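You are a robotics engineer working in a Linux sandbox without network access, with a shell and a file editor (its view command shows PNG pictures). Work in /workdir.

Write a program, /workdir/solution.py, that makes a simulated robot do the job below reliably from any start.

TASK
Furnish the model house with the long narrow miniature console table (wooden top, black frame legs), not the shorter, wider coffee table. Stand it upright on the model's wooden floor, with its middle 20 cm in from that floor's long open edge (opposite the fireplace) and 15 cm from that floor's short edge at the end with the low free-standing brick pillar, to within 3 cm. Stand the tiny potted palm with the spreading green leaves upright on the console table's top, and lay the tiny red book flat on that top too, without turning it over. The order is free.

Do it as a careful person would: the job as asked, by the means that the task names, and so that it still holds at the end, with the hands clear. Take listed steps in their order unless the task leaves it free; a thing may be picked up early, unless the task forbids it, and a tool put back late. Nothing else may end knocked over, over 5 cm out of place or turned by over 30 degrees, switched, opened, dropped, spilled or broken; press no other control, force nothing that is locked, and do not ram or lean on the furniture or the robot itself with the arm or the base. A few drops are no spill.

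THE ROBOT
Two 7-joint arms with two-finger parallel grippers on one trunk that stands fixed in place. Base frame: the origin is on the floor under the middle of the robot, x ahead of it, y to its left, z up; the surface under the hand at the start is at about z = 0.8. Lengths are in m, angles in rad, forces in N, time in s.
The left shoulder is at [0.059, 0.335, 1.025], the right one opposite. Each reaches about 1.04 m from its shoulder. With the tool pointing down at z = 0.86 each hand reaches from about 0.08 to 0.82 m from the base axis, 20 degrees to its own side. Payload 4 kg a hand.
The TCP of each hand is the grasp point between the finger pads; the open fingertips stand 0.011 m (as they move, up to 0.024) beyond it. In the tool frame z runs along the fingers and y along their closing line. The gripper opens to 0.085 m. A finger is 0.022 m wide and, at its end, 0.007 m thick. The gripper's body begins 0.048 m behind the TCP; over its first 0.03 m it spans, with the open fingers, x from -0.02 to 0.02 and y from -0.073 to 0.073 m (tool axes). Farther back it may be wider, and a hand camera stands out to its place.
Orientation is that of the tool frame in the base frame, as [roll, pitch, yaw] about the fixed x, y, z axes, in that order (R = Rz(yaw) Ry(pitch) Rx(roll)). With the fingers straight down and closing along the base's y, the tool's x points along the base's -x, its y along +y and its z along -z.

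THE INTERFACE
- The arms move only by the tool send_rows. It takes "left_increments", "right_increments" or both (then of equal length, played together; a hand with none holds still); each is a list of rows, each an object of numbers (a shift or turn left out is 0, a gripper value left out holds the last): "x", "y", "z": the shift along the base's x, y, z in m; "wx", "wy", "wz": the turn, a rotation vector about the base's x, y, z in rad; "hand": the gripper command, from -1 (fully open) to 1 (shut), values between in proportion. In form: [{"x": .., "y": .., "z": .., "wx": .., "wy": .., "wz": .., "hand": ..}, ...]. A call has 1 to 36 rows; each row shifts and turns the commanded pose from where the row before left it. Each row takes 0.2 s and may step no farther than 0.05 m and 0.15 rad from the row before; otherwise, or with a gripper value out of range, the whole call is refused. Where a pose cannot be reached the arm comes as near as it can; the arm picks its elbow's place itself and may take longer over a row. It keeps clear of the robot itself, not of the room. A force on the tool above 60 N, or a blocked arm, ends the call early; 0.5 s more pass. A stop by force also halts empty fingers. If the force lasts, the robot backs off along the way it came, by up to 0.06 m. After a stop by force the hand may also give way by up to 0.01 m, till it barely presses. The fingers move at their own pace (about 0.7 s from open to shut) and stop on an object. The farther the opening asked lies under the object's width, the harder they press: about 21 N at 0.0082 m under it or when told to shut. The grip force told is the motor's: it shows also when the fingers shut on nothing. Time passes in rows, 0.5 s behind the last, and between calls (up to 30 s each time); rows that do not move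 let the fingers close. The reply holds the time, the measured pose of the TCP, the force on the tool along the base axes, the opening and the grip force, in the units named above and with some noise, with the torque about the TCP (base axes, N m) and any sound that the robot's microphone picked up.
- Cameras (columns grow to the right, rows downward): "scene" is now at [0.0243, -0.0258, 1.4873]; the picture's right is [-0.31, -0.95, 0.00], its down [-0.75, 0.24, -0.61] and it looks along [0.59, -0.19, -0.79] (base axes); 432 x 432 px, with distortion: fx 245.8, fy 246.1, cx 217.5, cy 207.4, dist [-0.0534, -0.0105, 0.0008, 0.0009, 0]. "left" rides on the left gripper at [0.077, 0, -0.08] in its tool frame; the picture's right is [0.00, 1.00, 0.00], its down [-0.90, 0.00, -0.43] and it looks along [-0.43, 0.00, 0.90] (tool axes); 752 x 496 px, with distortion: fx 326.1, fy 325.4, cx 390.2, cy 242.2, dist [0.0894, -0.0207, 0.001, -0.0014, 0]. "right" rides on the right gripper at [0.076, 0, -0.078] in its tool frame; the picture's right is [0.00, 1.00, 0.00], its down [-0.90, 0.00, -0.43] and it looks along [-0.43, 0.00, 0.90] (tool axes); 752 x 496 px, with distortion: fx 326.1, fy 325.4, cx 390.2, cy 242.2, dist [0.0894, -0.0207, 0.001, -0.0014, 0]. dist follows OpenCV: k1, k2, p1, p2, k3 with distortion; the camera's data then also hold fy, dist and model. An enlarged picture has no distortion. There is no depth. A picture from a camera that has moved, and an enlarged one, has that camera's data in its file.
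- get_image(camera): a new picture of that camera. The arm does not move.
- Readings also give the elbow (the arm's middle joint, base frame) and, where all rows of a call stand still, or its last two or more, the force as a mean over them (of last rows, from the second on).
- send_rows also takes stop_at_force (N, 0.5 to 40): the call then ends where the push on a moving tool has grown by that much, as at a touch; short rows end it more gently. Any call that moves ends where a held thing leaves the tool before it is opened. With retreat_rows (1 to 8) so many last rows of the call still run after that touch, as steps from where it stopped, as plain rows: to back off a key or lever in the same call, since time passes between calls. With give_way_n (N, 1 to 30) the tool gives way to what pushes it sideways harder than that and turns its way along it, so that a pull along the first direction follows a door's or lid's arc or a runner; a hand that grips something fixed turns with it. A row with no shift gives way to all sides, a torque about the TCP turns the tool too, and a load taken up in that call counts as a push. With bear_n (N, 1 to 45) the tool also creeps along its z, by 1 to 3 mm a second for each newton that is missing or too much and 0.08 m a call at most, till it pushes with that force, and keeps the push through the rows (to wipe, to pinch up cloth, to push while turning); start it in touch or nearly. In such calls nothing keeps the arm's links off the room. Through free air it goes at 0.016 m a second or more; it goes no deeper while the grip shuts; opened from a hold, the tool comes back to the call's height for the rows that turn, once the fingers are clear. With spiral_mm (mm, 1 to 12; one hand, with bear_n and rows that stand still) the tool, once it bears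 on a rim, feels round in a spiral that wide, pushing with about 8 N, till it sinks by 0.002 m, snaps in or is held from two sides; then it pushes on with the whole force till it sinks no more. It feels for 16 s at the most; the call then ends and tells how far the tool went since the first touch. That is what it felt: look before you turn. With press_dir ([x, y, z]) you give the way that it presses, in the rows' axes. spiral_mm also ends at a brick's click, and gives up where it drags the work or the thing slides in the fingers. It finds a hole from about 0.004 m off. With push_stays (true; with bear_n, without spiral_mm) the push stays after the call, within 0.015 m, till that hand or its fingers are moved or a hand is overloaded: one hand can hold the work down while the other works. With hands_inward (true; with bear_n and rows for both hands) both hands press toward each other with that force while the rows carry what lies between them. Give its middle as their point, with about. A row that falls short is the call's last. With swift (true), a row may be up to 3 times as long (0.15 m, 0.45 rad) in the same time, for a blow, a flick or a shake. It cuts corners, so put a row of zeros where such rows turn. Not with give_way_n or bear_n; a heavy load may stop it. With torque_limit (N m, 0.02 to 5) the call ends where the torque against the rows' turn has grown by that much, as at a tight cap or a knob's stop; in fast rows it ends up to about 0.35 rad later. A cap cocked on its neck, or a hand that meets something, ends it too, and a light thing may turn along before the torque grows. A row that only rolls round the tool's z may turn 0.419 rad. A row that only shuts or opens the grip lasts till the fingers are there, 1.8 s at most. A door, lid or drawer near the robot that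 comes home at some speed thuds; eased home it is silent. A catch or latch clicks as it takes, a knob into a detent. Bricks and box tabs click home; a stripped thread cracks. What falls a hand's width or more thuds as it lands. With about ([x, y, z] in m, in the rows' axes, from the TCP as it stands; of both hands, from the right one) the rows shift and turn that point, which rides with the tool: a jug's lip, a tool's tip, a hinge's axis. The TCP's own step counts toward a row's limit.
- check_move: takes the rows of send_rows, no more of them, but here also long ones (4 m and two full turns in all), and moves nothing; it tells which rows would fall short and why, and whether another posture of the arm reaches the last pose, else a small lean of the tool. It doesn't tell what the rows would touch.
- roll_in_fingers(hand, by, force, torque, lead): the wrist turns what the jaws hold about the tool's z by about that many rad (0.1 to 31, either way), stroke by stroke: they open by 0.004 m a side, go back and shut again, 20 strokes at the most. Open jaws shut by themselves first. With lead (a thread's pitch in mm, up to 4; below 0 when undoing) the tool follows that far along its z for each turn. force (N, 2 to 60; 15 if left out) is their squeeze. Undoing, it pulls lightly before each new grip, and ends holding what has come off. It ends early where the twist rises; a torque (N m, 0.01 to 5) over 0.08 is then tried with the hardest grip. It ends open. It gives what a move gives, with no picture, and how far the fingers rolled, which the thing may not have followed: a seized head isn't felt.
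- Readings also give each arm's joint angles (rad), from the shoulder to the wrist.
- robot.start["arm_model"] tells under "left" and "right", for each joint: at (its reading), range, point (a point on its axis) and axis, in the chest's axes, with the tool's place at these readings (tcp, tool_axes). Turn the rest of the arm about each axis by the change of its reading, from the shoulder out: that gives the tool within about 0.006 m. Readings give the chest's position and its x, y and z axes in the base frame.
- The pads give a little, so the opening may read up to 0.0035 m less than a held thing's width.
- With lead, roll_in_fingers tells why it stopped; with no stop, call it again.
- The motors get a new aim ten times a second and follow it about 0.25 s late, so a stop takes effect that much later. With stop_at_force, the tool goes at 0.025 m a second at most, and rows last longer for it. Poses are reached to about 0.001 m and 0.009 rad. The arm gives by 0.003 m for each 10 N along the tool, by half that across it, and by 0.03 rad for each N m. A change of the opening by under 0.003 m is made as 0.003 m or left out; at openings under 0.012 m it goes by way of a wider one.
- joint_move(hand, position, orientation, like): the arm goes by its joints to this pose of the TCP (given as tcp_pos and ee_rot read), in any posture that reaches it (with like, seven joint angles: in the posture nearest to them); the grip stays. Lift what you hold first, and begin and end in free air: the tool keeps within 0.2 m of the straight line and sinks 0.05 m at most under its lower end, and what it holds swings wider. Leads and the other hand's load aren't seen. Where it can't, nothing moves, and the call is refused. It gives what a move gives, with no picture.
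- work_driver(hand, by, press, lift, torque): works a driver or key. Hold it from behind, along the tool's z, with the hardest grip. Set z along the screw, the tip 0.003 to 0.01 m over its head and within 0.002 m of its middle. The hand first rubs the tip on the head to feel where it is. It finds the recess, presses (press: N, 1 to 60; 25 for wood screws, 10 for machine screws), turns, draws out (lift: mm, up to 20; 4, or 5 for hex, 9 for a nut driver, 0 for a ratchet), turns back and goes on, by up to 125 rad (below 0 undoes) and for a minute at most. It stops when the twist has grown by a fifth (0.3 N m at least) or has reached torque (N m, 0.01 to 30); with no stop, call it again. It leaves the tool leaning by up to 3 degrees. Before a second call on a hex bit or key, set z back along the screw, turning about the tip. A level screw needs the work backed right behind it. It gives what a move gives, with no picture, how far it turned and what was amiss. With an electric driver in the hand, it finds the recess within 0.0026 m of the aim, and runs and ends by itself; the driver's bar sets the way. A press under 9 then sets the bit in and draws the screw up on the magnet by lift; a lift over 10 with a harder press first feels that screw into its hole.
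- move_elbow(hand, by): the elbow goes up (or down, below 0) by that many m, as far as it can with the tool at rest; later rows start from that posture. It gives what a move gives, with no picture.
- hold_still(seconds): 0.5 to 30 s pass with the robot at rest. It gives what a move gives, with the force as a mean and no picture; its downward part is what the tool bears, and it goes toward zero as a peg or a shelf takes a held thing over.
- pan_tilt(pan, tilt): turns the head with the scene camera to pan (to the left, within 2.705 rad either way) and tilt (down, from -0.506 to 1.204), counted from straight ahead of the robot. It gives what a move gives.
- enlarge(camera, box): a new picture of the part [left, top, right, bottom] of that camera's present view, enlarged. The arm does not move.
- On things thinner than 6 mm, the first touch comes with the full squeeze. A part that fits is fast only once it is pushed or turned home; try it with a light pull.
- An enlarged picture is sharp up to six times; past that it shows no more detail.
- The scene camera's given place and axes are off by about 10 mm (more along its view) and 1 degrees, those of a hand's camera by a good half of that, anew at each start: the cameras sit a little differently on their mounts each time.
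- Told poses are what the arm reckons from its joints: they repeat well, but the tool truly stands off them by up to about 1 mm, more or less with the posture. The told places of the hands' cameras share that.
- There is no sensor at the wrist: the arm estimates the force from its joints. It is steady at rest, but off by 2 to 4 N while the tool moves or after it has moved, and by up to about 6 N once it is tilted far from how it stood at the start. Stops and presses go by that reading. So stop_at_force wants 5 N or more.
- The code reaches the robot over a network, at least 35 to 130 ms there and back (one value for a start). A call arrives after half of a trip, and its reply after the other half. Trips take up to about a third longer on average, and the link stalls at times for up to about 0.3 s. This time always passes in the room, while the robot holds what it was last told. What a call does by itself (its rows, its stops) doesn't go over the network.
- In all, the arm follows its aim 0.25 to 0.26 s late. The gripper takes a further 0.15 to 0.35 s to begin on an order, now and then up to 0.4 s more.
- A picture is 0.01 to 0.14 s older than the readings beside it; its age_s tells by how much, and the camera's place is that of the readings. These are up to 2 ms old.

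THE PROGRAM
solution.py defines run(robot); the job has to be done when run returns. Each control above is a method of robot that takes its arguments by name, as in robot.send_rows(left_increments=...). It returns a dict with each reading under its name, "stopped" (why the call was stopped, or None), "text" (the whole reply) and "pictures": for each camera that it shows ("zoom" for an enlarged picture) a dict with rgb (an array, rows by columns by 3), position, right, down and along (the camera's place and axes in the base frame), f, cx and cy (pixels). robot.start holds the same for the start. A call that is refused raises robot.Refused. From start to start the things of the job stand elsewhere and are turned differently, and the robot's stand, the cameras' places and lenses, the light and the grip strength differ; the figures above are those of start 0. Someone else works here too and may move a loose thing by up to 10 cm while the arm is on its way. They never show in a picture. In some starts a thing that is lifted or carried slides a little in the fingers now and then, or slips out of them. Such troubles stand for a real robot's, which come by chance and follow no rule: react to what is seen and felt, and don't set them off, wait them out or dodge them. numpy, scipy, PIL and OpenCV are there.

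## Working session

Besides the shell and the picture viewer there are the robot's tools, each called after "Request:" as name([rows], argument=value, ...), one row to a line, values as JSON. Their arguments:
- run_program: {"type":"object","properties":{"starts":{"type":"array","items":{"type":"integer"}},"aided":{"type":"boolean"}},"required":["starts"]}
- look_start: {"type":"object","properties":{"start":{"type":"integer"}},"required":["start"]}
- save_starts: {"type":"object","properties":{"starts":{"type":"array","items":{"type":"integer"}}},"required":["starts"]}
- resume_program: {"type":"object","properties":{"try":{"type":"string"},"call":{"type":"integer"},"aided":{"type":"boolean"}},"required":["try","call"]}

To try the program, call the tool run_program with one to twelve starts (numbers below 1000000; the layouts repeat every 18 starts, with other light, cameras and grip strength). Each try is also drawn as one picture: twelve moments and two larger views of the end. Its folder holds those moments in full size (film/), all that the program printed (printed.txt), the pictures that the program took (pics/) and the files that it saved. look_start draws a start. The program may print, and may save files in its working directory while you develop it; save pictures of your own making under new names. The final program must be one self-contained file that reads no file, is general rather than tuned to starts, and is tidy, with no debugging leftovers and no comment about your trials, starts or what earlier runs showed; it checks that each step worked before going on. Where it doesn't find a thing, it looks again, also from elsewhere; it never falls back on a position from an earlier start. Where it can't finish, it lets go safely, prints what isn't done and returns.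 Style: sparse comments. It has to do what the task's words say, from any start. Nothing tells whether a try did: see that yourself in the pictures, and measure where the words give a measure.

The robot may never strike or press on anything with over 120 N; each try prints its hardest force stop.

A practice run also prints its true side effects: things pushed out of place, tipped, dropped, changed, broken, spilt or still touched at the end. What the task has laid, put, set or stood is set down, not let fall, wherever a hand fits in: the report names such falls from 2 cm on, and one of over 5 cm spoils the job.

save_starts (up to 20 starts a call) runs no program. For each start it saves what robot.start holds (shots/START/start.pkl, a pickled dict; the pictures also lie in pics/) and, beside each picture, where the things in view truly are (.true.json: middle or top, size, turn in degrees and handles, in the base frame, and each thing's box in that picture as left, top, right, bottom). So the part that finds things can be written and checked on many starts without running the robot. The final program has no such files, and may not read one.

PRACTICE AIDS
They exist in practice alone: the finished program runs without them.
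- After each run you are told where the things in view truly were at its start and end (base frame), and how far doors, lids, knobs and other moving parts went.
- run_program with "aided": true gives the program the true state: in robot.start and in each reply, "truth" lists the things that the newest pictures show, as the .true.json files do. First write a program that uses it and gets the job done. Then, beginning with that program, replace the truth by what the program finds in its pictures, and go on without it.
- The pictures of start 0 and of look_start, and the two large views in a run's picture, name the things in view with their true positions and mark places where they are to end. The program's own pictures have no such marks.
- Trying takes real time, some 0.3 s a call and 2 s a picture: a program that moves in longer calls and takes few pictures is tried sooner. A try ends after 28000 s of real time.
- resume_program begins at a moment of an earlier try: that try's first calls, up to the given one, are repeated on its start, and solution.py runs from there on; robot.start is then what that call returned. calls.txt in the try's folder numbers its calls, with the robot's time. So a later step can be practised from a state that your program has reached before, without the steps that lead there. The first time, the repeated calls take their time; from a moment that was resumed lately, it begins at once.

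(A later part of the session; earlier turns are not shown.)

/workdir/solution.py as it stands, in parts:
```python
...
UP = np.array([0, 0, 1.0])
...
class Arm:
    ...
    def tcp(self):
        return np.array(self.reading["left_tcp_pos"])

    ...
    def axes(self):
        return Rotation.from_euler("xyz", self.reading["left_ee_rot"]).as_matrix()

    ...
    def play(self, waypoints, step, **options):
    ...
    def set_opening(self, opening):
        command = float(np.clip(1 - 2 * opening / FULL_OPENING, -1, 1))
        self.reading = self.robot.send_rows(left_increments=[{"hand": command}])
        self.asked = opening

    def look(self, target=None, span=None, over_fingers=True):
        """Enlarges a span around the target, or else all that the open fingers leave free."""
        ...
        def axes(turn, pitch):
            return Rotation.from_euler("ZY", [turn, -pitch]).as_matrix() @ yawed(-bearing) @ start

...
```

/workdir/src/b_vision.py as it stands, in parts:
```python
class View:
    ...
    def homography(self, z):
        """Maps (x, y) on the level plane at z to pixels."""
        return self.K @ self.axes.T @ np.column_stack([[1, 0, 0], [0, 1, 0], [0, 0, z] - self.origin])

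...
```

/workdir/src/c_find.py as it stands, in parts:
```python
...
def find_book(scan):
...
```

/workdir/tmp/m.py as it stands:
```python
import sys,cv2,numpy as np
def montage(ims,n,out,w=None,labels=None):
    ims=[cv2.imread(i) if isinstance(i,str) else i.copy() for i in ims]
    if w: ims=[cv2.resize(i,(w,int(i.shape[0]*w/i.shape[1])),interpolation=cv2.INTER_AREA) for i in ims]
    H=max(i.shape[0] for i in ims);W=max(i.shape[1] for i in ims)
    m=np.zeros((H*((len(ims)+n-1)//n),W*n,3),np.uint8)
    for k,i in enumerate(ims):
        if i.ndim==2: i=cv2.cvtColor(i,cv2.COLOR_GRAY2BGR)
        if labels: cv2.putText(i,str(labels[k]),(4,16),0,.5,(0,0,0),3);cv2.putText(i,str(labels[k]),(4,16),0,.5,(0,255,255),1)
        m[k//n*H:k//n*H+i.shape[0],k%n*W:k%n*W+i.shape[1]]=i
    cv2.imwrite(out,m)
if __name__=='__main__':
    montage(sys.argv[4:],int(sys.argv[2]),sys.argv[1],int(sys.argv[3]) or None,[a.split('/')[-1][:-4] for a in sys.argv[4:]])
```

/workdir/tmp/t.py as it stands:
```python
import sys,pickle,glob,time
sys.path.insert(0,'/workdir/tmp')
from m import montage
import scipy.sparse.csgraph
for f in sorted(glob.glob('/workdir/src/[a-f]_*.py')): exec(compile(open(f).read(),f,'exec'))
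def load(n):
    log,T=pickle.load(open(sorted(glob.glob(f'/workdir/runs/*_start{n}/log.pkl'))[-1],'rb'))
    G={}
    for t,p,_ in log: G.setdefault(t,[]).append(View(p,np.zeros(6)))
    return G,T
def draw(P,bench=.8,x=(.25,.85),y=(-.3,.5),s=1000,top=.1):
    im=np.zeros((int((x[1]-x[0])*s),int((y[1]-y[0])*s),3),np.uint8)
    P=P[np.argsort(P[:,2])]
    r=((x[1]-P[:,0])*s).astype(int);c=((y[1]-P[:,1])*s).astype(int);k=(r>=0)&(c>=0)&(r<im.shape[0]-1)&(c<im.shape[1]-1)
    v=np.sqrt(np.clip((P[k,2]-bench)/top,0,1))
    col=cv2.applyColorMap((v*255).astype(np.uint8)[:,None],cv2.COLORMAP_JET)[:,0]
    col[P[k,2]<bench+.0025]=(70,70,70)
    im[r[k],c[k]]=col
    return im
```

```bash
cd /workdir && head -70 runs/012_start100/dev.txt | cut -c1-330; echo ------; head -50 runs/012_start101/dev.txt | cut -c1-330
```

```text
#41 scan 19 [0.85] ('table', [0.5814, 0.0651, 0.7992], 2, ([0.581, 0.063, 0.818], 92.0, 0)) (' book', [0.5881, 0.2533, 0.7991], 19, ([0.588, 0.253, 0.802], -72.0, 0)) (' palm', [0.6418, 0.247, 0.7994], 43, ([0.641, 0.248, 0.811], 46.0, 0))
#41 survey 0.8001 [0.5008, -0.1466, 0.8121] (2.84, 0) [2.7158, -1.043, 8.1517, -9.5, -8.2481, 5.4549]
#49 scan 4 [0.43]
#49 undone ['console table', 'red book', 'potted palm']
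#57 scan 4 [0.93] ('table', [0.5807, 0.0634, 0.799], 2, ([0.581, 0.063, 0.818], 92.0, 0))
#57 grasp console table [0.5807, 0.0634, 0.844] [0.0359, -0.0, 0.0] 0.023 0.034 (4.3, 11.2, np.float64(0.0))
#60 offset 0.0 (np.float64(0.0), np.float32(0.48753268), np.float32(0.97991896))
#63 picked console table [0.5806, 0.063, 0.8447] [0.037, -0.005, 0.0016] 0.0236 20.9 ([0.581, 0.063, 0.819], 92.0, 0)
#63 place [0.5008, -0.1466, 0.8121] 4.71
#63 way 24 len 0.27 z [15, 27, 28, 28, 27, 26, 27, 26]
#66 carried console table [0.5009, -0.1465, 0.8657] [-1.565, -0.002, 0.0036] 0.0236 20.8 ([0.501, -0.147, 0.84], 0.0, 0)
#67    stop: stopped in row 15 (left hand): the force on the tool changed by as much as  [0.5006, -0.1466, 0.8566] 0.0236 21.3
#67 touch True off -1.1
#79 scan 4 [0.2, 0.88] ('table', [0.5009, -0.147, 0.8118], 90, ([0.501, -0.147, 0.831], 0.0, 0))
#79 undone ['red book', 'potted palm']
#87 scan 4 [0.29] (' book', [0.588, 0.2534, 0.7987], 19, ([0.588, 0.253, 0.802], -72.0, 0)) (' palm', [0.6407, 0.2483, 0.7995], 23, ([0.641, 0.248, 0.811], 46.0, 0))
#87 grasp red book [0.588, 0.2534, 0.8227] [0.3235, -0.0, 0.0] 0.012 0.023 (5.7, 11.9, np.float64(0.0))
#90 offset -0.00012095376943005647 
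#92    stop: stopped in row 7 (left hand): the force on the tool changed by as much as w [0.5877, 0.2536, 0.8239] 0.0232 0.3
#92 touch True off 1.2
#95 picked red book [0.5878, 0.2536, 0.8242] [0.319, -0.0, 0.0004] 0.0116 18.0 ([0.588, 0.254, 0.802], -72.0, 0)
#95 place [0.501, -0.132, 0.8488] 1.57
#95 way 46 len 0.60 z [9, 15, 15, 12, 8, 8, 8, 8, 21, 21, 21, 21, 21, 21, 58, 58]
#97    stop: stopped in row 8 (left hand): the held thing left the tool; the commanded p [0.5526, -0.1442, 0.8533] 0.008 0.1
#109 scan 4 [0.2, 0.85] ('table', [0.5008, -0.1468, 0.8112], 90, ([0.501, -0.147, 0.831], 0.0, 0)) (' book', [0.5568, -0.132, 0.8112], 18, ([0.557, -0.132, 0.814], -72.0, 0))
#109 undone ['red book', 'potted palm']
#117 scan 4 [0.24, 0.75] ('table', [0.5009, -0.1476, 0.8116], 91, ([0.501, -0.147, 0.831], 0.0, 0)) (' book', [0.5569, -0.1321, 0.8106], 18, ([0.557, -0.132, 0.814], -72.0, 0))
#117 grasp red book [0.5569, -0.1321, 0.8346] [0.3222, -0.0, 0.0] 0.012 0.023 (12.5, 13.9, np.float64(0.0))
#120 offset None 
#120 SETBACK in pick the red book is no longer where it was seen
#130 scan 4 [0.46, 0.44]
#130 undone ['console table', 'red book', 'potted palm']
#138 scan 4 [0.46, 0.51]
#146 scan 4 [0.56, 0.63] ('table', [0.4696, -0.2376, 0.8122], 3, ([0.542, -0.144, 0.824], -175.0, 90))
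#154 scan 4 [0.56, 0.57]
#192 scan 19 [0.48] (' book', [0.7415, -0.1485, 0.7979], 153, ([0.741, -0.149, 0.802], 63.0, 0)) (' palm', [0.6416, 0.2472, 0.7996], 40, ([0.641, 0.248, 0.811], 46.0, 0))
#192 survey 0.8001 [0.5008, -0.1466, 0.8121] (2.84, 0) [2.7158, -1.043, 8.1517, -9.5, -8.2481, 5.4549]
#200 scan 4 [0.32]
#208 scan 4 [0.31] (' book', [0.7405, -0.1478, 0.8001], 152, ([0.741, -0.149, 0.802], 63.0, 0))
#216 scan 4 [0.47] (' palm', [0.6407, 0.248, 0.7997], 29, ([0.641, 0.248, 0.811], 46.0, 0))
#224 scan 4 [0.54]
#232 scan 4  (' palm', [0.6409, 0.248, 0.7984], 37, ([0.641, 0.248, 0.811], 46.0, 0))
#240 scan 4 [0.36] (' palm', [0.6417, 0.2467, 0.7991], 40, ([0.641, 0.248, 0.811], 46.0, 0))
#248 scan 4 [0.38]
#257 scan 4 [0.47, 0.45]
#257 undone ['console table', 'red book', 'potted palm']
#265 scan 4 [0.57, 0.57]
#273 scan 4 [0.6, 0.63] ('table', [0.5428, -0.233, 0.8124], -2, ([0.542, -0.144, 0.824], -175.0, 90))
#281 scan 4 [0.55, 0.6]
#319 scan 19 [0.53] (' book', [0.7412, -0.1487, 0.7982], 153, ([0.741, -0.149, 0.802], 63.0, 0)) (' palm', [0.6412, 0.247, 0.7995], 34, ([0.641, 0.248, 0.811], 46.0, 0))
#319 survey 0.8001 [0.5008, -0.1466, 0.8121] (2.84, 0) [2.7158, -1.043, 8.1517, -9.5, -8.2481, 5.4549]
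#327 scan 4 [0.35]
#335 scan 4 [0.31] (' book', [0.7408, -0.1479, 0.8001], 151, ([0.741, -0.149, 0.802], 63.0, 0))
#343 scan 4 [0.46] (' palm', [0.6411, 0.2477, 0.7996], 32, ([0.641, 0.248, 0.811], 46.0, 0))
#351 scan 4 [0.54]
#359 scan 4  (' palm', [0.6404, 0.2488, 0.7988], 32, ([0.641, 0.248, 0.811], 46.0, 0))
#367 scan 4 [0.36] (' palm', [0.6417, 0.2469, 0.7986], 37, ([0.641, 0.248, 0.811], 46.0, 0))
#375 scan 4 [0.36]
#384 scan 4 [0.48, 0.44]
#384 undone ['console table', 'red book', 'potted palm']
#392 scan 4 [0.53, 0.6]
#400 scan 4 [0.58, 0.62] ('table', [0.5424, -0.2324, 0.8126], -1, ([0.542, -0.144, 0.824], -175.0, 90)) (' book', [0.7409, -0.1485, 0.7986], 153, ([0.741, -0.149, 0.802], 63.0, 0))
#408 scan 4 [0.57, 0.6]
#446 scan 19 [0.55] (' book', [0.7401, -0.148, 0.8009], 153, ([0.741, -0.149, 0.802], 63.0, 0)) (' palm', [0.6413, 0.2472, 0.7994], 34, ([0.641, 0.248, 0.811], 46.0, 0))
#446 survey 0.8001 [0.5008, -0.1466, 0.8121] (2.84, 0) [2.7158, -1.043, 8.1517, -9.5, -8.2481, 5.4549]
#454 scan 4 [0.33]
#462 scan 4 [0.33] (' book', [0.7405, -0.1477, 0.8007], 152, ([0.741, -0.149, 0.802], 63.0, 0))
#470 scan 4 [0.43] (' palm', [0.6413, 0.2478, 0.7996], 34, ([0.641, 0.248, 0.811], 46.0, 0))
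#478 scan 4 [0.55]
#486 scan 4  (' palm', [0.6412, 0.2476, 0.7997], 40, ([0.641, 0.248, 0.811], 46.0, 0))
------
#41 scan 19 [0.99] ('table', [0.5289, 0.0325, 0.8005], 2, ([0.529, 0.032, 0.818], 92.0, 0)) (' book', [0.4492, 0.2247, 0.801], 29, ([0.449, 0.225, 0.802], 119.0, 0)) (' palm', [0.6163, 0.1347, 0.8009], 66, ([0.617, 0.135, 0.811], -120.0, 0))
#41 survey 0.8018 [0.4511, -0.1484, 0.8138] (2.87, 0) [-0.4814, -2.5323, -2.106, -0.9774, -1.3434, -1.6841]
#49 scan 4 [0.21, 0.55]
#49 undone ['console table', 'red book', 'potted palm']
#57 scan 4 [1.0] ('table', [0.529, 0.0323, 0.8007], 2, ([0.529, 0.032, 0.818], 92.0, 0)) (' palm', [0.6165, 0.1349, 0.8012], 60, ([0.617, 0.135, 0.811], -120.0, 0))
#57 grasp console table [0.529, 0.0323, 0.8457] [0.0359, -0.0, 0.0] 0.023 0.034 (9.8, 13.9, np.float64(0.0))
#60 offset 0.0 (np.float64(0.0), np.float32(0.36425388), np.float32(0.9207818))
#63 picked console table [0.5285, 0.0322, 0.8464] [0.035, 0.005, 0.0016] 0.0238 18.9 ([0.529, 0.032, 0.819], 92.0, 0)
#63 place [0.4511, -0.1484, 0.8138] 0.0
#63 way 19 len 0.21 z [29, 31, 31, 29, 29, 29, 29]
#65 carried console table [0.4508, -0.1482, 0.8669] [0.0, 0.004, 0.0036] 0.0238 17.4 ([0.451, -0.148, 0.839], 90.0, 0)
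#66    stop: stopped in row 13 (left hand): the force on the tool changed by as much as  [0.4509, -0.1486, 0.8588] 0.0238 17.4
#66 touch True off -0.6
#78 scan 4 [0.2, 0.95] ('table', [0.4511, -0.1481, 0.8125], 0, ([0.451, -0.148, 0.831], 90.0, 0))
#78 undone ['red book', 'potted palm']
#86 scan 4 [0.29] (' book', [0.4492, 0.2247, 0.8012], 28, ([0.449, 0.225, 0.802], 119.0, 0))
#86 grasp red book [0.4492, 0.2247, 0.8252] [-1.0736, -0.0, 0.0] 0.016 0.027 (11.8, 13.0, np.float64(0.0))
#89 offset 7.705192966321112e-05 
#91    stop: stopped in row 8 (left hand): the force on the tool changed by as much as w [0.4492, 0.2247, 0.825] 0.0271 0.0
#91 touch True off -0.2
#94 SETBACK in pick the fingers missed the red book
#106 scan 4 [0.23, 0.93] ('table', [0.4512, -0.1483, 0.8128], 0, ([0.451, -0.148, 0.831], 90.0, 0))
#106 undone ['red book', 'potted palm']
#114 scan 4 [0.3] (' book', [0.4489, 0.2243, 0.8006], 28, ([0.449, 0.225, 0.802], 118.0, 0))
#114 grasp red book [0.4489, 0.2243, 0.8246] [-1.0814, -0.0, 0.0] 0.016 0.027 (11.9, 13.0, np.float64(0.0))
#117 offset 3.191679474553935e-05 
#119    stop: stopped in row 8 (left hand): the force on the tool changed by as much as w [0.4497, 0.2239, 0.825] 0.0271 0.0
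#119 touch True off 0.4
#122 SETBACK in pick the fingers missed the red book
#134 scan 4 [0.23, 0.96] ('table', [0.4514, -0.148, 0.8129], 0, ([0.451, -0.148, 0.831], 90.0, 0))
#134 undone ['red book', 'potted palm']
#142 scan 4 [0.32] (' book', [0.4449, 0.2221, 0.8016], 27, ([0.445, 0.222, 0.802], 118.0, 0))
#142 grasp red book [0.4449, 0.2221, 0.8256] [-1.0934, -0.0, 0.0] 0.016 0.027 (9.9, 12.9, np.float64(0.0))
#145 offset 0.0003446616106946677 
#147    stop: stopped in row 9 (left hand): the force on the tool changed by as much as w [0.4454, 0.2222, 0.8249] 0.0277 0.1
#147 touch True off -0.7
#150 SETBACK in pick the fingers missed the red book
#162 scan 4 [0.21, 0.91] ('table', [0.4513, -0.1485, 0.8127], 0, ([0.451, -0.148, 0.831], 90.0, 0))
#162 undone ['red book', 'potted palm']
#170 scan 4 [0.31] (' book', [0.4458, 0.2216, 0.8007], 27, ([0.446, 0.222, 0.802], 117.0, 0))
#170 grasp red book [0.4458, 0.2216, 0.8247] [-1.0915, -0.0, 0.0] 0.016 0.027 (9.4, 12.7, np.float64(0.0))
#173 offset 0.00012849998476675872 
#175    stop: stopped in row 8 (left hand): the force on the tool changed by as much as w [0.4462, 0.2211, 0.8251] 0.0271 0.1
#175 touch True off 0.4
#178 SETBACK in pick the fingers missed the red book
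#190 scan 4 [0.19, 0.94] ('table', [0.4509, -0.1482, 0.8132], 0, ([0.451, -0.148, 0.831], 90.0, 0))
#190 undone ['red book', 'potted palm']
#198 scan 4 [0.31] (' book', [0.4466, 0.2199, 0.8015], 25, ([0.447, 0.22, 0.802], 115.0, 0))
#198 grasp red book [0.4466, 0.2199, 0.8255] [0.4322, -0.0, 0.0] 0.012 0.023 (6.8, 12.4, np.float64(0.0))
#201 offset 0.00036244361896215665 
```

View /workdir/runs/012_start100/film.png

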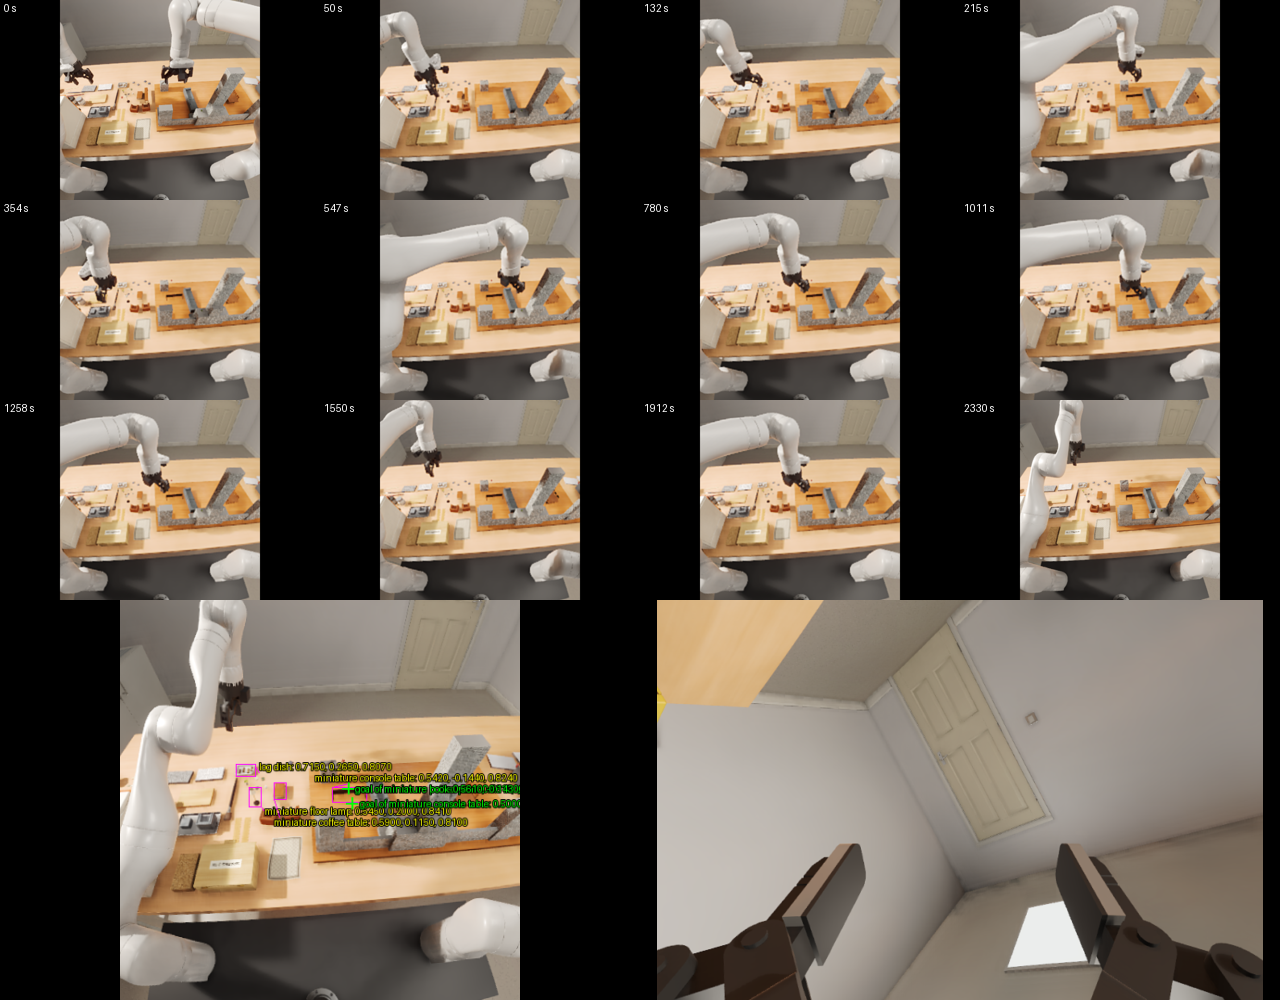

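```bash
cd /workdir/runs/012_start100 && sed -n 112,126p calls.txt | cut -c1-260; ls pics | sed -n 30,60p | tr '\n' ' '; ls film; echo; cd ../012_start101; sed -n 86,98p calls.txt | cut -c1-260
```

```text
112 183.1 s send_rows
113 183.2 s enlarge
114 184.8 s send_rows
115 184.8 s enlarge
116 186.4 s send_rows
117 186.5 s enlarge
118 191.3 s send_rows
119 196.4 s send_rows
120 196.5 s enlarge
121 198.8 s send_rows
122 200.4 s send_rows
123 203.6 s send_rows
124 203.6 s enlarge
125 205.1 s send_rows
126 205.1 s enlarge
033_zoom.png 035_zoom.json 035_zoom.png 037_zoom.json 037_zoom.png 040_zoom.json 040_zoom.png 042_zoom.json 042_zoom.png 044_zoom.json 044_zoom.png 047_zoom.json 047_zoom.png 049_zoom.json 049_zoom.png 052_zoom.json 052_zoom.png 054_zoom.json 054_zoom.png 056_zoom.json 056_zoom.png 058_zoom.json 058_zoom.png 061_zoom.json 061_zoom.png 063_zoom.json 063_zoom.png 065_zoom.json 065_zoom.png 067_zoom.json 067_zoom.png 00_0s.png
01_50s.png
02_132s.png
03_215s.png
04_354s.png
05_547s.png
06_780s.png
07_1011s.png
08_1258s.png
09_1550s.png
10_1912s.png
11_2330s.png

86 141.3 s enlarge
87 145.3 s send_rows
88 152.3 s send_rows
89 152.5 s enlarge
90 154.6 s send_rows
91 156.7 s send_rows
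92 157.9 s send_rows
93 159.2 s send_rows
94 161.1 s send_rows
95 162.8 s send_rows
96 164.8 s send_rows
97 167.0 s send_rows
98 168.9 s send_rows
```

```bash
cd /workdir/runs/012_start100 && ls pics/*.png | sed -n 34,56p | tr '\n' ' '; python3 ../../tmp/m.py ../../tmp/v.png 3 520 $(ls pics/*.png | sed -n 41,52p)
```

```text
pics/088_zoom.png pics/090_zoom.png pics/092_zoom.png pics/094_zoom.png pics/097_zoom.png pics/099_zoom.png pics/1001_zoom.png pics/1003_zoom.png pics/1005_zoom.png pics/1007_zoom.png pics/1009_zoom.png pics/1011_zoom.png pics/1013_zoom.png pics/1015_zoom.png pics/1017_zoom.png pics/1019_zoom.png pics/101_zoom.png pics/1021_zoom.png pics/1023_zoom.png pics/1025_zoom.png pics/1027_zoom.png pics/1029_zoom.png pics/1031_zoom.png 
```

View /workdir/tmp/v.png

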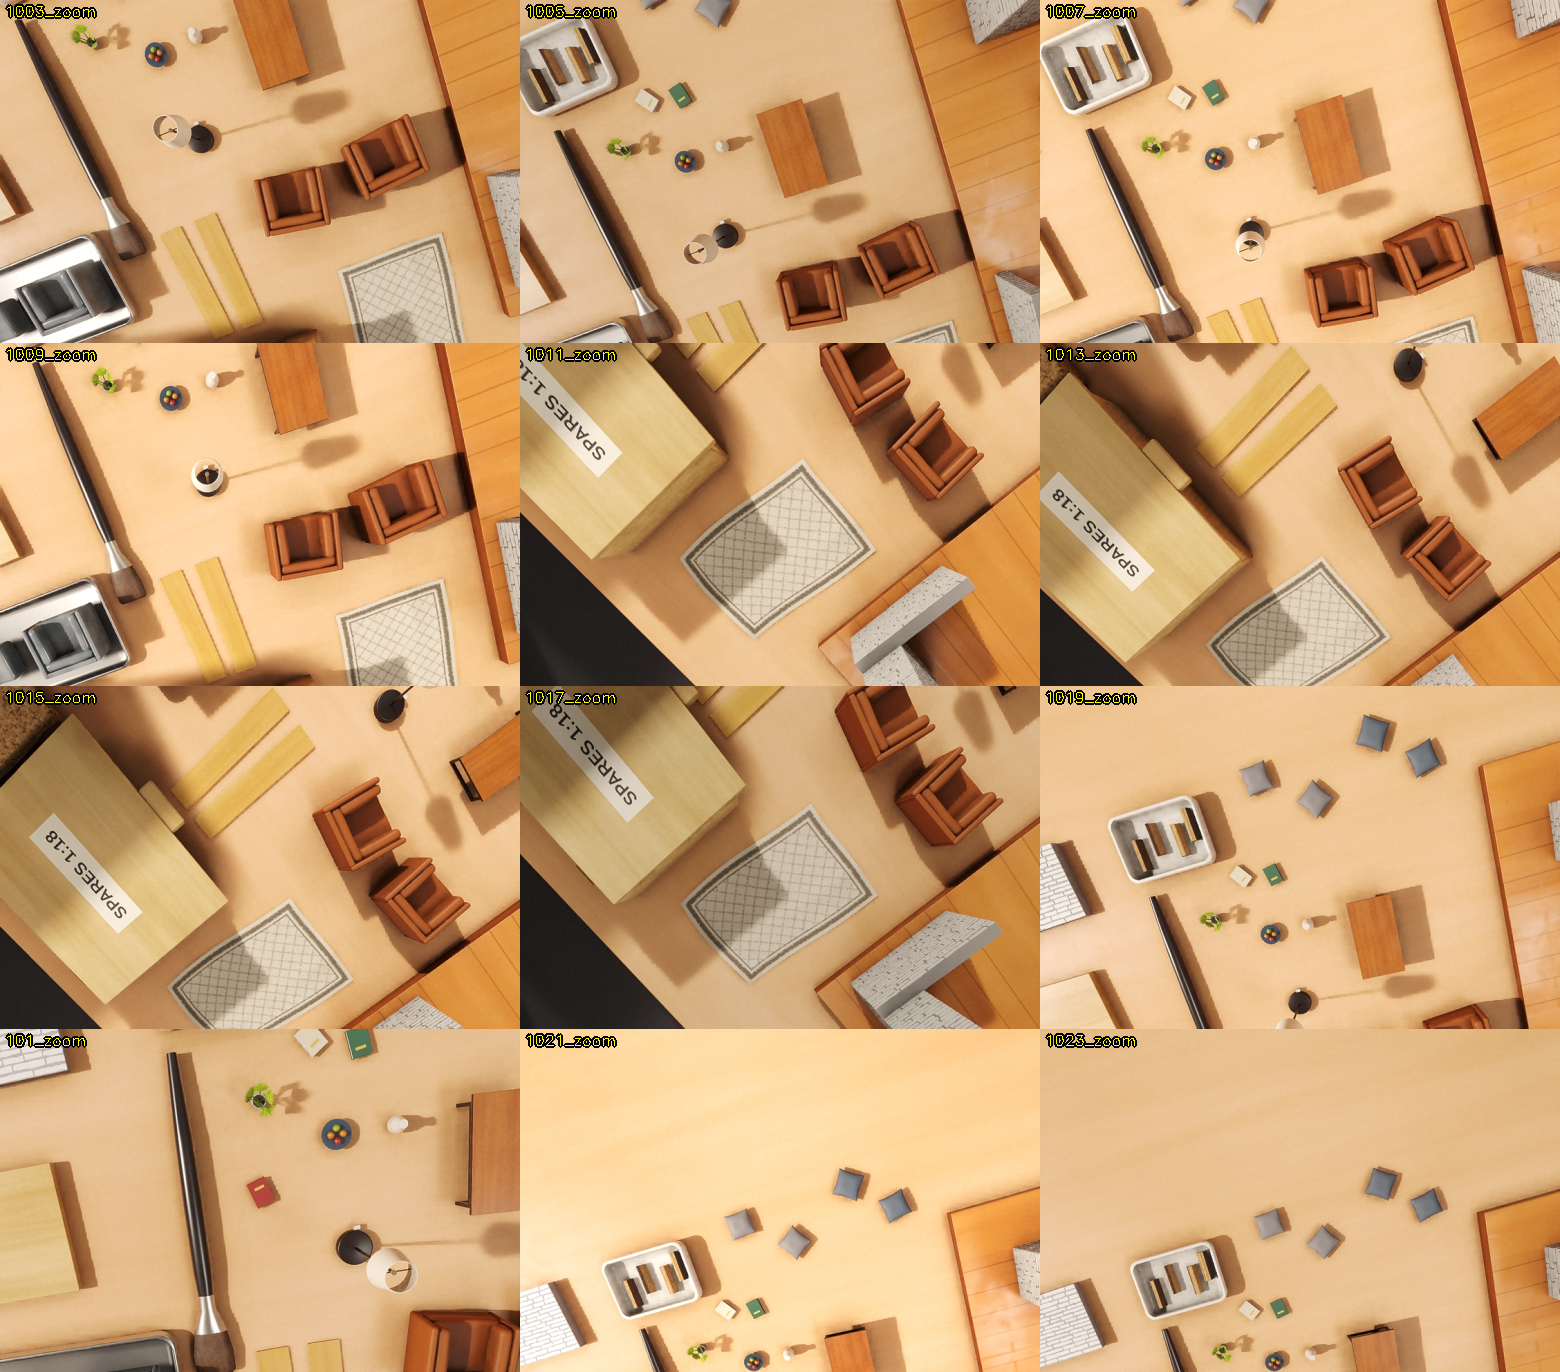

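```bash
cd /workdir/runs/012_start100 && ls pics/*.png | sort -V | sed -n 36,56p | tr '\n' ' '; python3 ../../tmp/m.py ../../tmp/v.png 3 460 $(ls pics/*.png | sort -V | sed -n '40,41p;45p;49,51p')
```

```text
pics/092_zoom.png pics/094_zoom.png pics/097_zoom.png pics/099_zoom.png pics/101_zoom.png pics/103_zoom.png pics/107_zoom.png pics/113_zoom.png pics/123_zoom.png pics/125_zoom.png pics/127_zoom.png pics/129_zoom.png pics/132_zoom.png pics/134_zoom.png pics/136_zoom.png pics/138_zoom.png pics/142_zoom.png pics/147_zoom.png pics/149_zoom.png pics/151_zoom.png pics/153_zoom.png 
```

View /workdir/tmp/v.png

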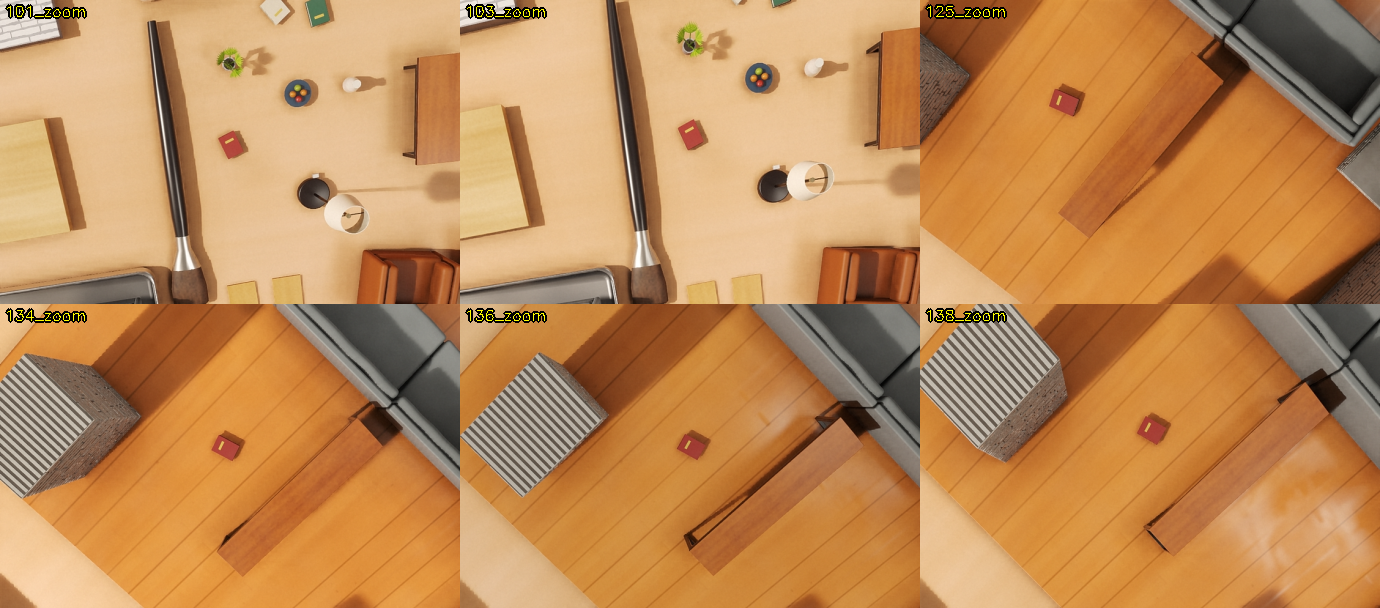

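```bash
cd /workdir/runs/012_start100 && python3 ../../tmp/m.py ../../tmp/v.png 3 460 pics/142_zoom.png pics/147_zoom.png pics/149_zoom.png; cat pics/142_zoom.json | head -c 600; echo; cd ../012_start101; sed -n '50,70p' dev.txt | cut -c1-200
```

```text
{"position": [0.6306, -0.1084, 0.9404], "right": [0.3161, -0.9487, -0.0047], "down": [-0.8576, -0.2878, 0.4264], "along": [-0.4058, -0.1307, -0.9045], "f": 1590.6, "cx": 369.2, "cy": 79.8, "age_s": 0.022}
#201 offset 0.00036244361896215665 
#203    stop: stopped in row 8 (left hand): the force on the tool changed by as much as w [0.4466, 0.2198, 0.8255] 0.0231 0.0
#203 touch True off -0.0
#205 SETBACK in pick the fingers missed the red book
#217 scan 4 [0.19, 0.92] ('table', [0.4512, -0.1483, 0.8124], 0, ([0.451, -0.148, 0.831], 90.0, 0))
#217 undone ['red book', 'potted palm']
#225 scan 4 [0.31] (' book', [0.4464, 0.2206, 0.8006], 25, ([0.446, 0.221, 0.802], 114.0, 0))
#225 grasp red book [0.4464, 0.2206, 0.8246] [-1.1422, -0.0, 0.0] 0.016 0.027 (9.2, 12.5, np.float64(0.0))
#228 offset 0.00018648337881333358 
#230    stop: stopped in row 9 (left hand): the force on the tool changed by as much as w [0.4469, 0.2207, 0.8248] 0.0271 0.0
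#230 touch True off 0.2
#233 SETBACK in pick the fingers missed the red book
#245 scan 4 [0.25, 0.97] ('table', [0.4515, -0.1483, 0.8133], 0, ([0.451, -0.148, 0.831], 90.0, 0))
#245 undone ['red book', 'potted palm']
#253 scan 4 [0.32] (' book', [0.4471, 0.2203, 0.8015], 24, ([0.447, 0.221, 0.802], 114.0, 0))
#253 grasp red book [0.4471, 0.2203, 0.8255] [0.4195, -0.0, 0.0] 0.012 0.023 (7.2, 12.6, np.float64(0.0))
#256 offset 0.0002284001543949848 
#258    stop: stopped in row 9 (left hand): the force on the tool changed by as much as w [0.4472, 0.2202, 0.8256] 0.0231 0.3
#258 touch True off 0.1
#260 SETBACK in pick the fingers missed the red book
#272 scan 4 [0.19, 0.93] ('table', [0.451, -0.1483, 0.8126], 0, ([0.451, -0.148, 0.831], 90.0, 0))
```

View /workdir/tmp/v.png

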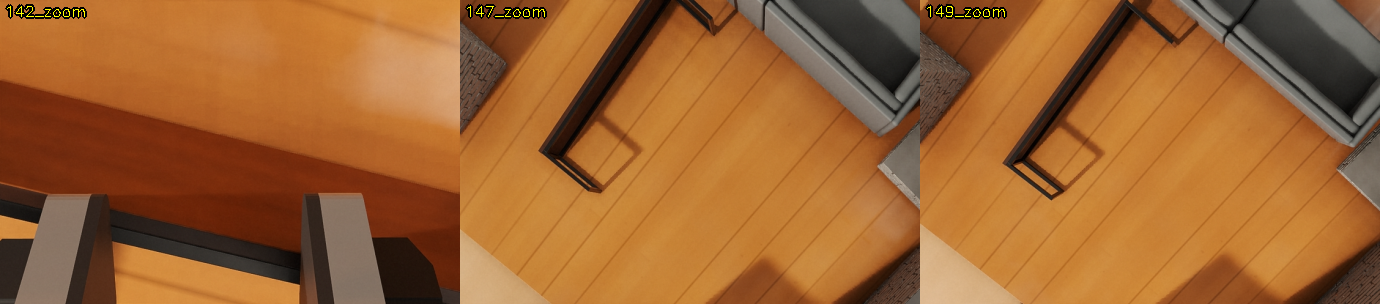

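```bash
cd /workdir && cat src/[a-f]_*.py > solution.py && cat >> solution.py <<'E'

def run(robot):
    robot.start.setdefault("pictures", {})
    class A(Arm):
        def __init__(s, r): s.robot, s.reading, s.mount = r, r.start, np.zeros(6)
    arm = A(robot)
    def show():
        x = robot.get_image(camera="left")
        print(round(x.get("t", 0), 1), arm.tcp.round(3), [(t["name"][10:17], t["centre"], t["tilt"]) for t in x["truth"] if t["name"] in ("miniature console table", "miniature book") and t["centre"][1] < 0])
    show()
    for z in (1.05, 1.0, 0.96, 0.93, 0.9, 0.88, 0.86):
        arm.play([(np.array([0.5569, -0.1321, z]), np.array([0.3222, 0, 0]))], 0.03); show()
E
```

```text
(no output)
```

Request:
resume_program(try="012_start100", call=118, aided=true)

```text
start 100: the program ran to its end; ended at 202 s after 15 calls; force stops 0; side effects: console tipped; console is still touched; picture: runs/013_start100/film.png
truly, at the start (base frame, m): miniature console table middle [0.581, 0.063, 0.818], turned 92.0 degrees; model right room floor top [0.485, -0.1, 0.812], turned 90.0 degrees; miniature potted palm middle [0.641, 0.248, 0.811], turned 46.0 degrees; miniature console top top [0.581, 0.063, 0.837], turned 92.0 degrees; miniature book middle [0.588, 0.253, 0.802], turned -72.0 degrees; grey paint pot lid middle [0.555, 0.55, 0.853], turned 90.0 degrees; curing box door middle [0.44, 0.596, 0.952], turned to 0.0 degrees (shut 0.0, open 115.0); resin footstool print middle [0.465, 0.436, 0.815], turned -180.0 degrees; plywood floor panel middle [0.585, 0.44, 0.804], turned 91.0 degrees; resin armchair print middle [0.465, 0.361, 0.822], turned -180.0 degrees; miniature box tree middle [0.353, -0.263, 0.928], turned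 90.0 degrees; steel drip tray middle [0.465, 0.396, 0.806], turned 90.0 degrees; grey paint pot middle [0.555, 0.55, 0.828], turned 90.0 degrees; soft dusting brush middle [0.575, 0.296, 0.805], turned 179.0 degrees; dark wash pot lid middle [0.564, 0.616, 0.853], turned 90.0 degrees; white brick panel middle [0.705, 0.41, 0.805], turned 92.0 degrees
truly, at the end (base frame, m): miniature console table middle [0.542, -0.144, 0.824], turned -178.0 degrees; model right room floor top [0.485, -0.1, 0.812], turned 90.0 degrees; miniature console top top [0.561, -0.143, 0.824], turned -178.0 degrees; miniature grey sofa middle [0.506, -0.255, 0.832], turned 94.0 degrees; miniature armchair middle [0.475, 0.065, 0.818], turned -175.0 degrees; model house middle [0.5, -0.36, 1.006], turned 90.0 degrees; miniature coffee table middle [0.59, 0.115, 0.81], turned 87.0 degrees; miniature armchair middle [0.47, 0.145, 0.818], turned 170.0 degrees; miniature rug middle [0.326, 0.088, 0.801], its own corners [[0.396, 0.033, 0.801], [0.397, 0.132, 0.801], [0.258, 0.14, 0.801], [0.257, 0.042, 0.801]], 100% lying open; miniature floor lamp middle [0.545, 0.2, 0.841], turned 90.0 degrees; floor veneer strip middle [0.43, 0.225, 0.801], turned -180.0 degrees; floor veneer strip middle [0.43, 0.257, 0.801], turned -178.0 degrees; miniature dining table middle [0.522, -0.544, 0.834], turned 90.0 degrees; soft dusting brush middle [0.575, 0.296, 0.805], turned 179.0 degrees
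truly, parts that move: curing box door turns from 0 (shut) to 115 (open) degrees: 0 at the start, 0 to 0 on the way, 0 at the end; keep box lid turns from 0 (shut) to 105 (open) degrees: -0 at the start, -0 to -0 on the way, -0 at the end
0 [ 0.507 -0.024  1.056] [('console', [0.501, -0.147, 0.831], 0), ('book', [0.557, -0.132, 0.814], 0)]
0 [ 0.549 -0.114  1.051] [('console', [0.501, -0.147, 0.831], 0), ('book', [0.557, -0.132, 0.814], 0)]
0 [ 0.556 -0.131  1.   ] [('console', [0.501, -0.147, 0.831], 0), ('book', [0.557, -0.132, 0.814], 0)]
0 [ 0.557 -0.133  0.96 ] [('console', [0.501, -0.147, 0.831], 0), ('book', [0.557, -0.132, 0.814], 0)]
0 [ 0.557 -0.132  0.93 ] [('console', [0.501, -0.147, 0.831], 0), ('book', [0.557, -0.132, 0.814], 0)]
0 [ 0.557 -0.132  0.9  ] [('console', [0.542, -0.144, 0.824], 90), ('book', [0.741, -0.149, 0.802], 0)]
0 [ 0.557 -0.132  0.88 ] [('console', [0.542, -0.144, 0.824], 90), ('book', [0.741, -0.149, 0.802], 0)]
0 [ 0.557 -0.132  0.86 ] [('console', [0.542, -0.144, 0.824], 90), ('book', [0.741, -0.149, 0.802], 0)]
```

```bash
cd /workdir && cat src/[a-f]_*.py > solution.py && cat >> solution.py <<'E'

def run(robot):
    class A(Arm):
        def __init__(s, r): s.robot, s.reading, s.mount = r, r.start, np.zeros(6); s.lens = robot.get_image(camera="left")["pictures"]["left"]
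    arm = A(robot)
    def show(tag):
        r = arm.reading
        arm.look(arm.tcp + arm.axes[:, 2] * .022, .06, False)
        print(tag, arm.tcp.round(4), r["left_width"], r["left_gripper_force"], r["left_contact_force"], r.get("stopped"))
    show("begin")
    for o in (0.02, 0.0125, 0.009, 0.005):
        arm.set_opening(o); show(o)
        arm.reading = robot.hold_still(seconds=1); show("  held")
    arm.play([(arm.tcp + 0.01 * UP, arm.angles)], 0.004); show("up")
E
```

```text
(no output)
```

Request:
resume_program(try="012_start101", call=92)

```text
start 101: the program ran to its end; ended at 173 s after 20 calls; force stops 0; side effects: none; picture: runs/014_start101/film.png
truly, at the start (base frame, m): miniature console table middle [0.529, 0.032, 0.818], turned 92.0 degrees; model right room floor top [0.435, -0.1, 0.812], turned 90.0 degrees; miniature potted palm middle [0.617, 0.135, 0.811], turned -120.0 degrees; miniature console top top [0.529, 0.032, 0.837], turned 92.0 degrees; miniature book middle [0.449, 0.225, 0.802], turned 119.0 degrees; miniature box tree middle [0.303, -0.263, 0.928], turned 90.0 degrees; miniature floor lamp middle [0.495, 0.2, 0.841], turned 90.0 degrees; miniature grey sofa middle [0.457, -0.255, 0.832], turned 94.0 degrees; resin armchair print middle [0.415, 0.361, 0.822], turned -180.0 degrees; soft dusting brush middle [0.525, 0.296, 0.805], turned 179.0 degrees; miniature log middle [0.313, -0.27, 0.844], turned 90.0 degrees; miniature log middle [0.312, -0.278, 0.847], turned 90.0 degrees; floor veneer strip middle [0.38, 0.257, 0.801], turned -178.0 degrees; model house middle [0.45, -0.36, 1.006], turned 90.0 degrees; floor veneer strip middle [0.38, 0.225, 0.801], turned -180.0 degrees; miniature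 log middle [0.311, -0.285, 0.844], turned 90.0 degrees
truly, at the end (base frame, m): miniature console table middle [0.451, -0.148, 0.831], turned 90.0 degrees; model right room floor top [0.435, -0.1, 0.812], turned 90.0 degrees; miniature console top top [0.451, -0.148, 0.849], turned 90.0 degrees; miniature book middle [0.449, 0.225, 0.802], turned 120.0 degrees; miniature floor lamp middle [0.495, 0.2, 0.841], turned 90.0 degrees; miniature lamp switch middle [0.507, 0.198, 0.803], slid to 0.0 (shut 0.0, open 0.004); floor veneer strip middle [0.382, 0.226, 0.801], turned -180.0 degrees; floor veneer strip middle [0.38, 0.257, 0.801], turned -178.0 degrees; miniature armchair middle [0.42, 0.145, 0.818], turned 170.0 degrees; soft dusting brush middle [0.525, 0.296, 0.805], turned 179.0 degrees; miniature fruit bowl middle [0.565, 0.205, 0.804], turned 90.0 degrees; miniature vase middle [0.565, 0.17, 0.808], turned 90.0 degrees; resin armchair print middle [0.415, 0.361, 0.822], turned -180.0 degrees; miniature coffee table middle [0.54, 0.115, 0.81], turned 87.0 degrees; miniature armchair middle [0.425, 0.065, 0.818], turned -175.0 degrees; steel drip tray middle [0.415, 0.396, 0.806], turned 90.0 degrees
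truly, parts that move: keep box lid turns from 0 (shut) to 105 (open) degrees: -0 at the start, -0 to -0 on the way, -0 at the end; miniature lamp switch slides from 0 (shut) to 4 (open) mm: 0 at the start, 0 to 0 on the way, 0 at the end
begin [0.4494 0.2246 0.8252] 0.0271 0.1 [1.0, -0.1, 1.6] None
0.02 [0.4494 0.2245 0.8255] 0.0205 0.2 [1.2, 0.0, 1.1] None
  held [0.4494 0.2246 0.8255] 0.0205 0.0 [1.3, 0.0, 1.2] None
0.0125 [0.4494 0.2244 0.8275] 0.0125 0.5 [-0.2, 0.5, 3.7] None
  held [0.4494 0.2244 0.8275] 0.0125 0.1 [-0.3, 0.6, 3.8] None
0.009 [0.4497 0.2243 0.8276] 0.0076 0.1 [-0.6, 1.2, 7.4] None
  held [0.4502 0.2242 0.8272] 0.0083 0.2 [0.4, 0.0, 5.5] None
0.005 [0.4501 0.2246 0.8272] 0.005 0.1 [1.1, -0.6, 5.1] None
  held [0.4499 0.2246 0.8272] 0.005 0.0 [1.5, -0.2, 5.0] None
up [0.4496 0.2245 0.8347] 0.0059 0.1 [2.1, 0.6, -0.4] None
```

```bash
cd /workdir/runs/014_start101 && ls pics/*.png | sort -V | tr '\n' ' '; python3 ../../tmp/m.py ../../tmp/v.png 3 460 $(ls pics/*zoom.png | sort -V | tail -10 | sed -n '1,2p;4p;6p;8p;10p')
```

```text
pics/114_left.png pics/115_zoom.png pics/117_zoom.png pics/119_zoom.png pics/121_zoom.png pics/124_zoom.png pics/126_zoom.png pics/128_zoom.png pics/130_zoom.png pics/132_zoom.png pics/134_zoom.png 
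```

View /workdir/tmp/v.png

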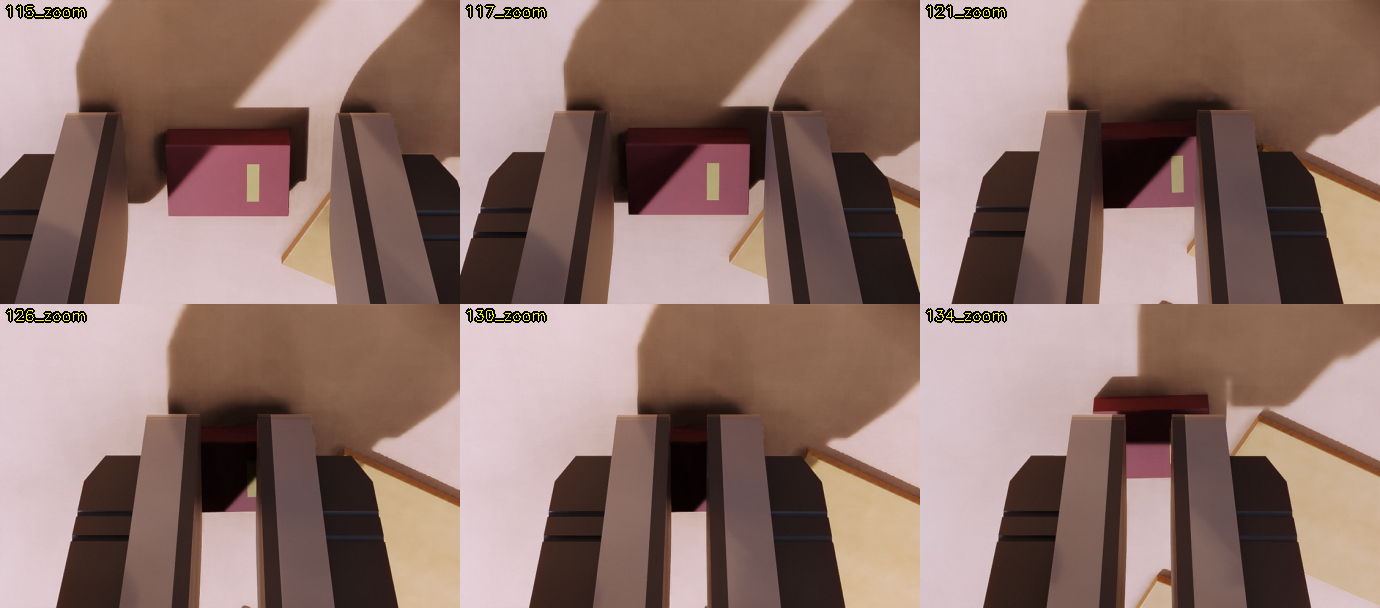

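```bash
cd /workdir/tmp && cat > a.py <<'E'
from t import *
import pickle
ims=[]
for f in ('012_start101/scan086','012_start101/scan114','012_start101/scan198','012_start100/scan087'):
    scan,T,bench,floor,m=pickle.load(open(f'/workdir/runs/{f}.pkl','rb'))
    b=find_book(scan); P=scan.points-b.foot; P=P[(abs(P[:,:2])<.05).all(1)]
    im=np.zeros((400,400,3),np.uint8)
    for p in P[np.argsort(P[:,2])]:
        c=cv2.applyColorMap(np.uint8([[np.clip((p[2]+.001)/.005,0,1)*255]]),cv2.COLORMAP_JET)[0,0]
        cv2.circle(im,(int(200-p[1]*4000),int(200-p[0]*4000)),1,c.tolist(),-1)
    v=scan.views[0]; H=v.homography(b.foot[2])@np.array([[0,-1/4000,b.foot[0]+.05],[-1/4000,0,b.foot[1]+.05],[0,0,1]])
    ims.append(np.vstack([im,cv2.warpPerspective(v.rgb[...,::-1],H,(400,400),flags=cv2.WARP_INVERSE_MAP|1)]))
cv2.imwrite('v.png',np.hstack(ims))
E
python3 a.py
```

```text
(no output)
```

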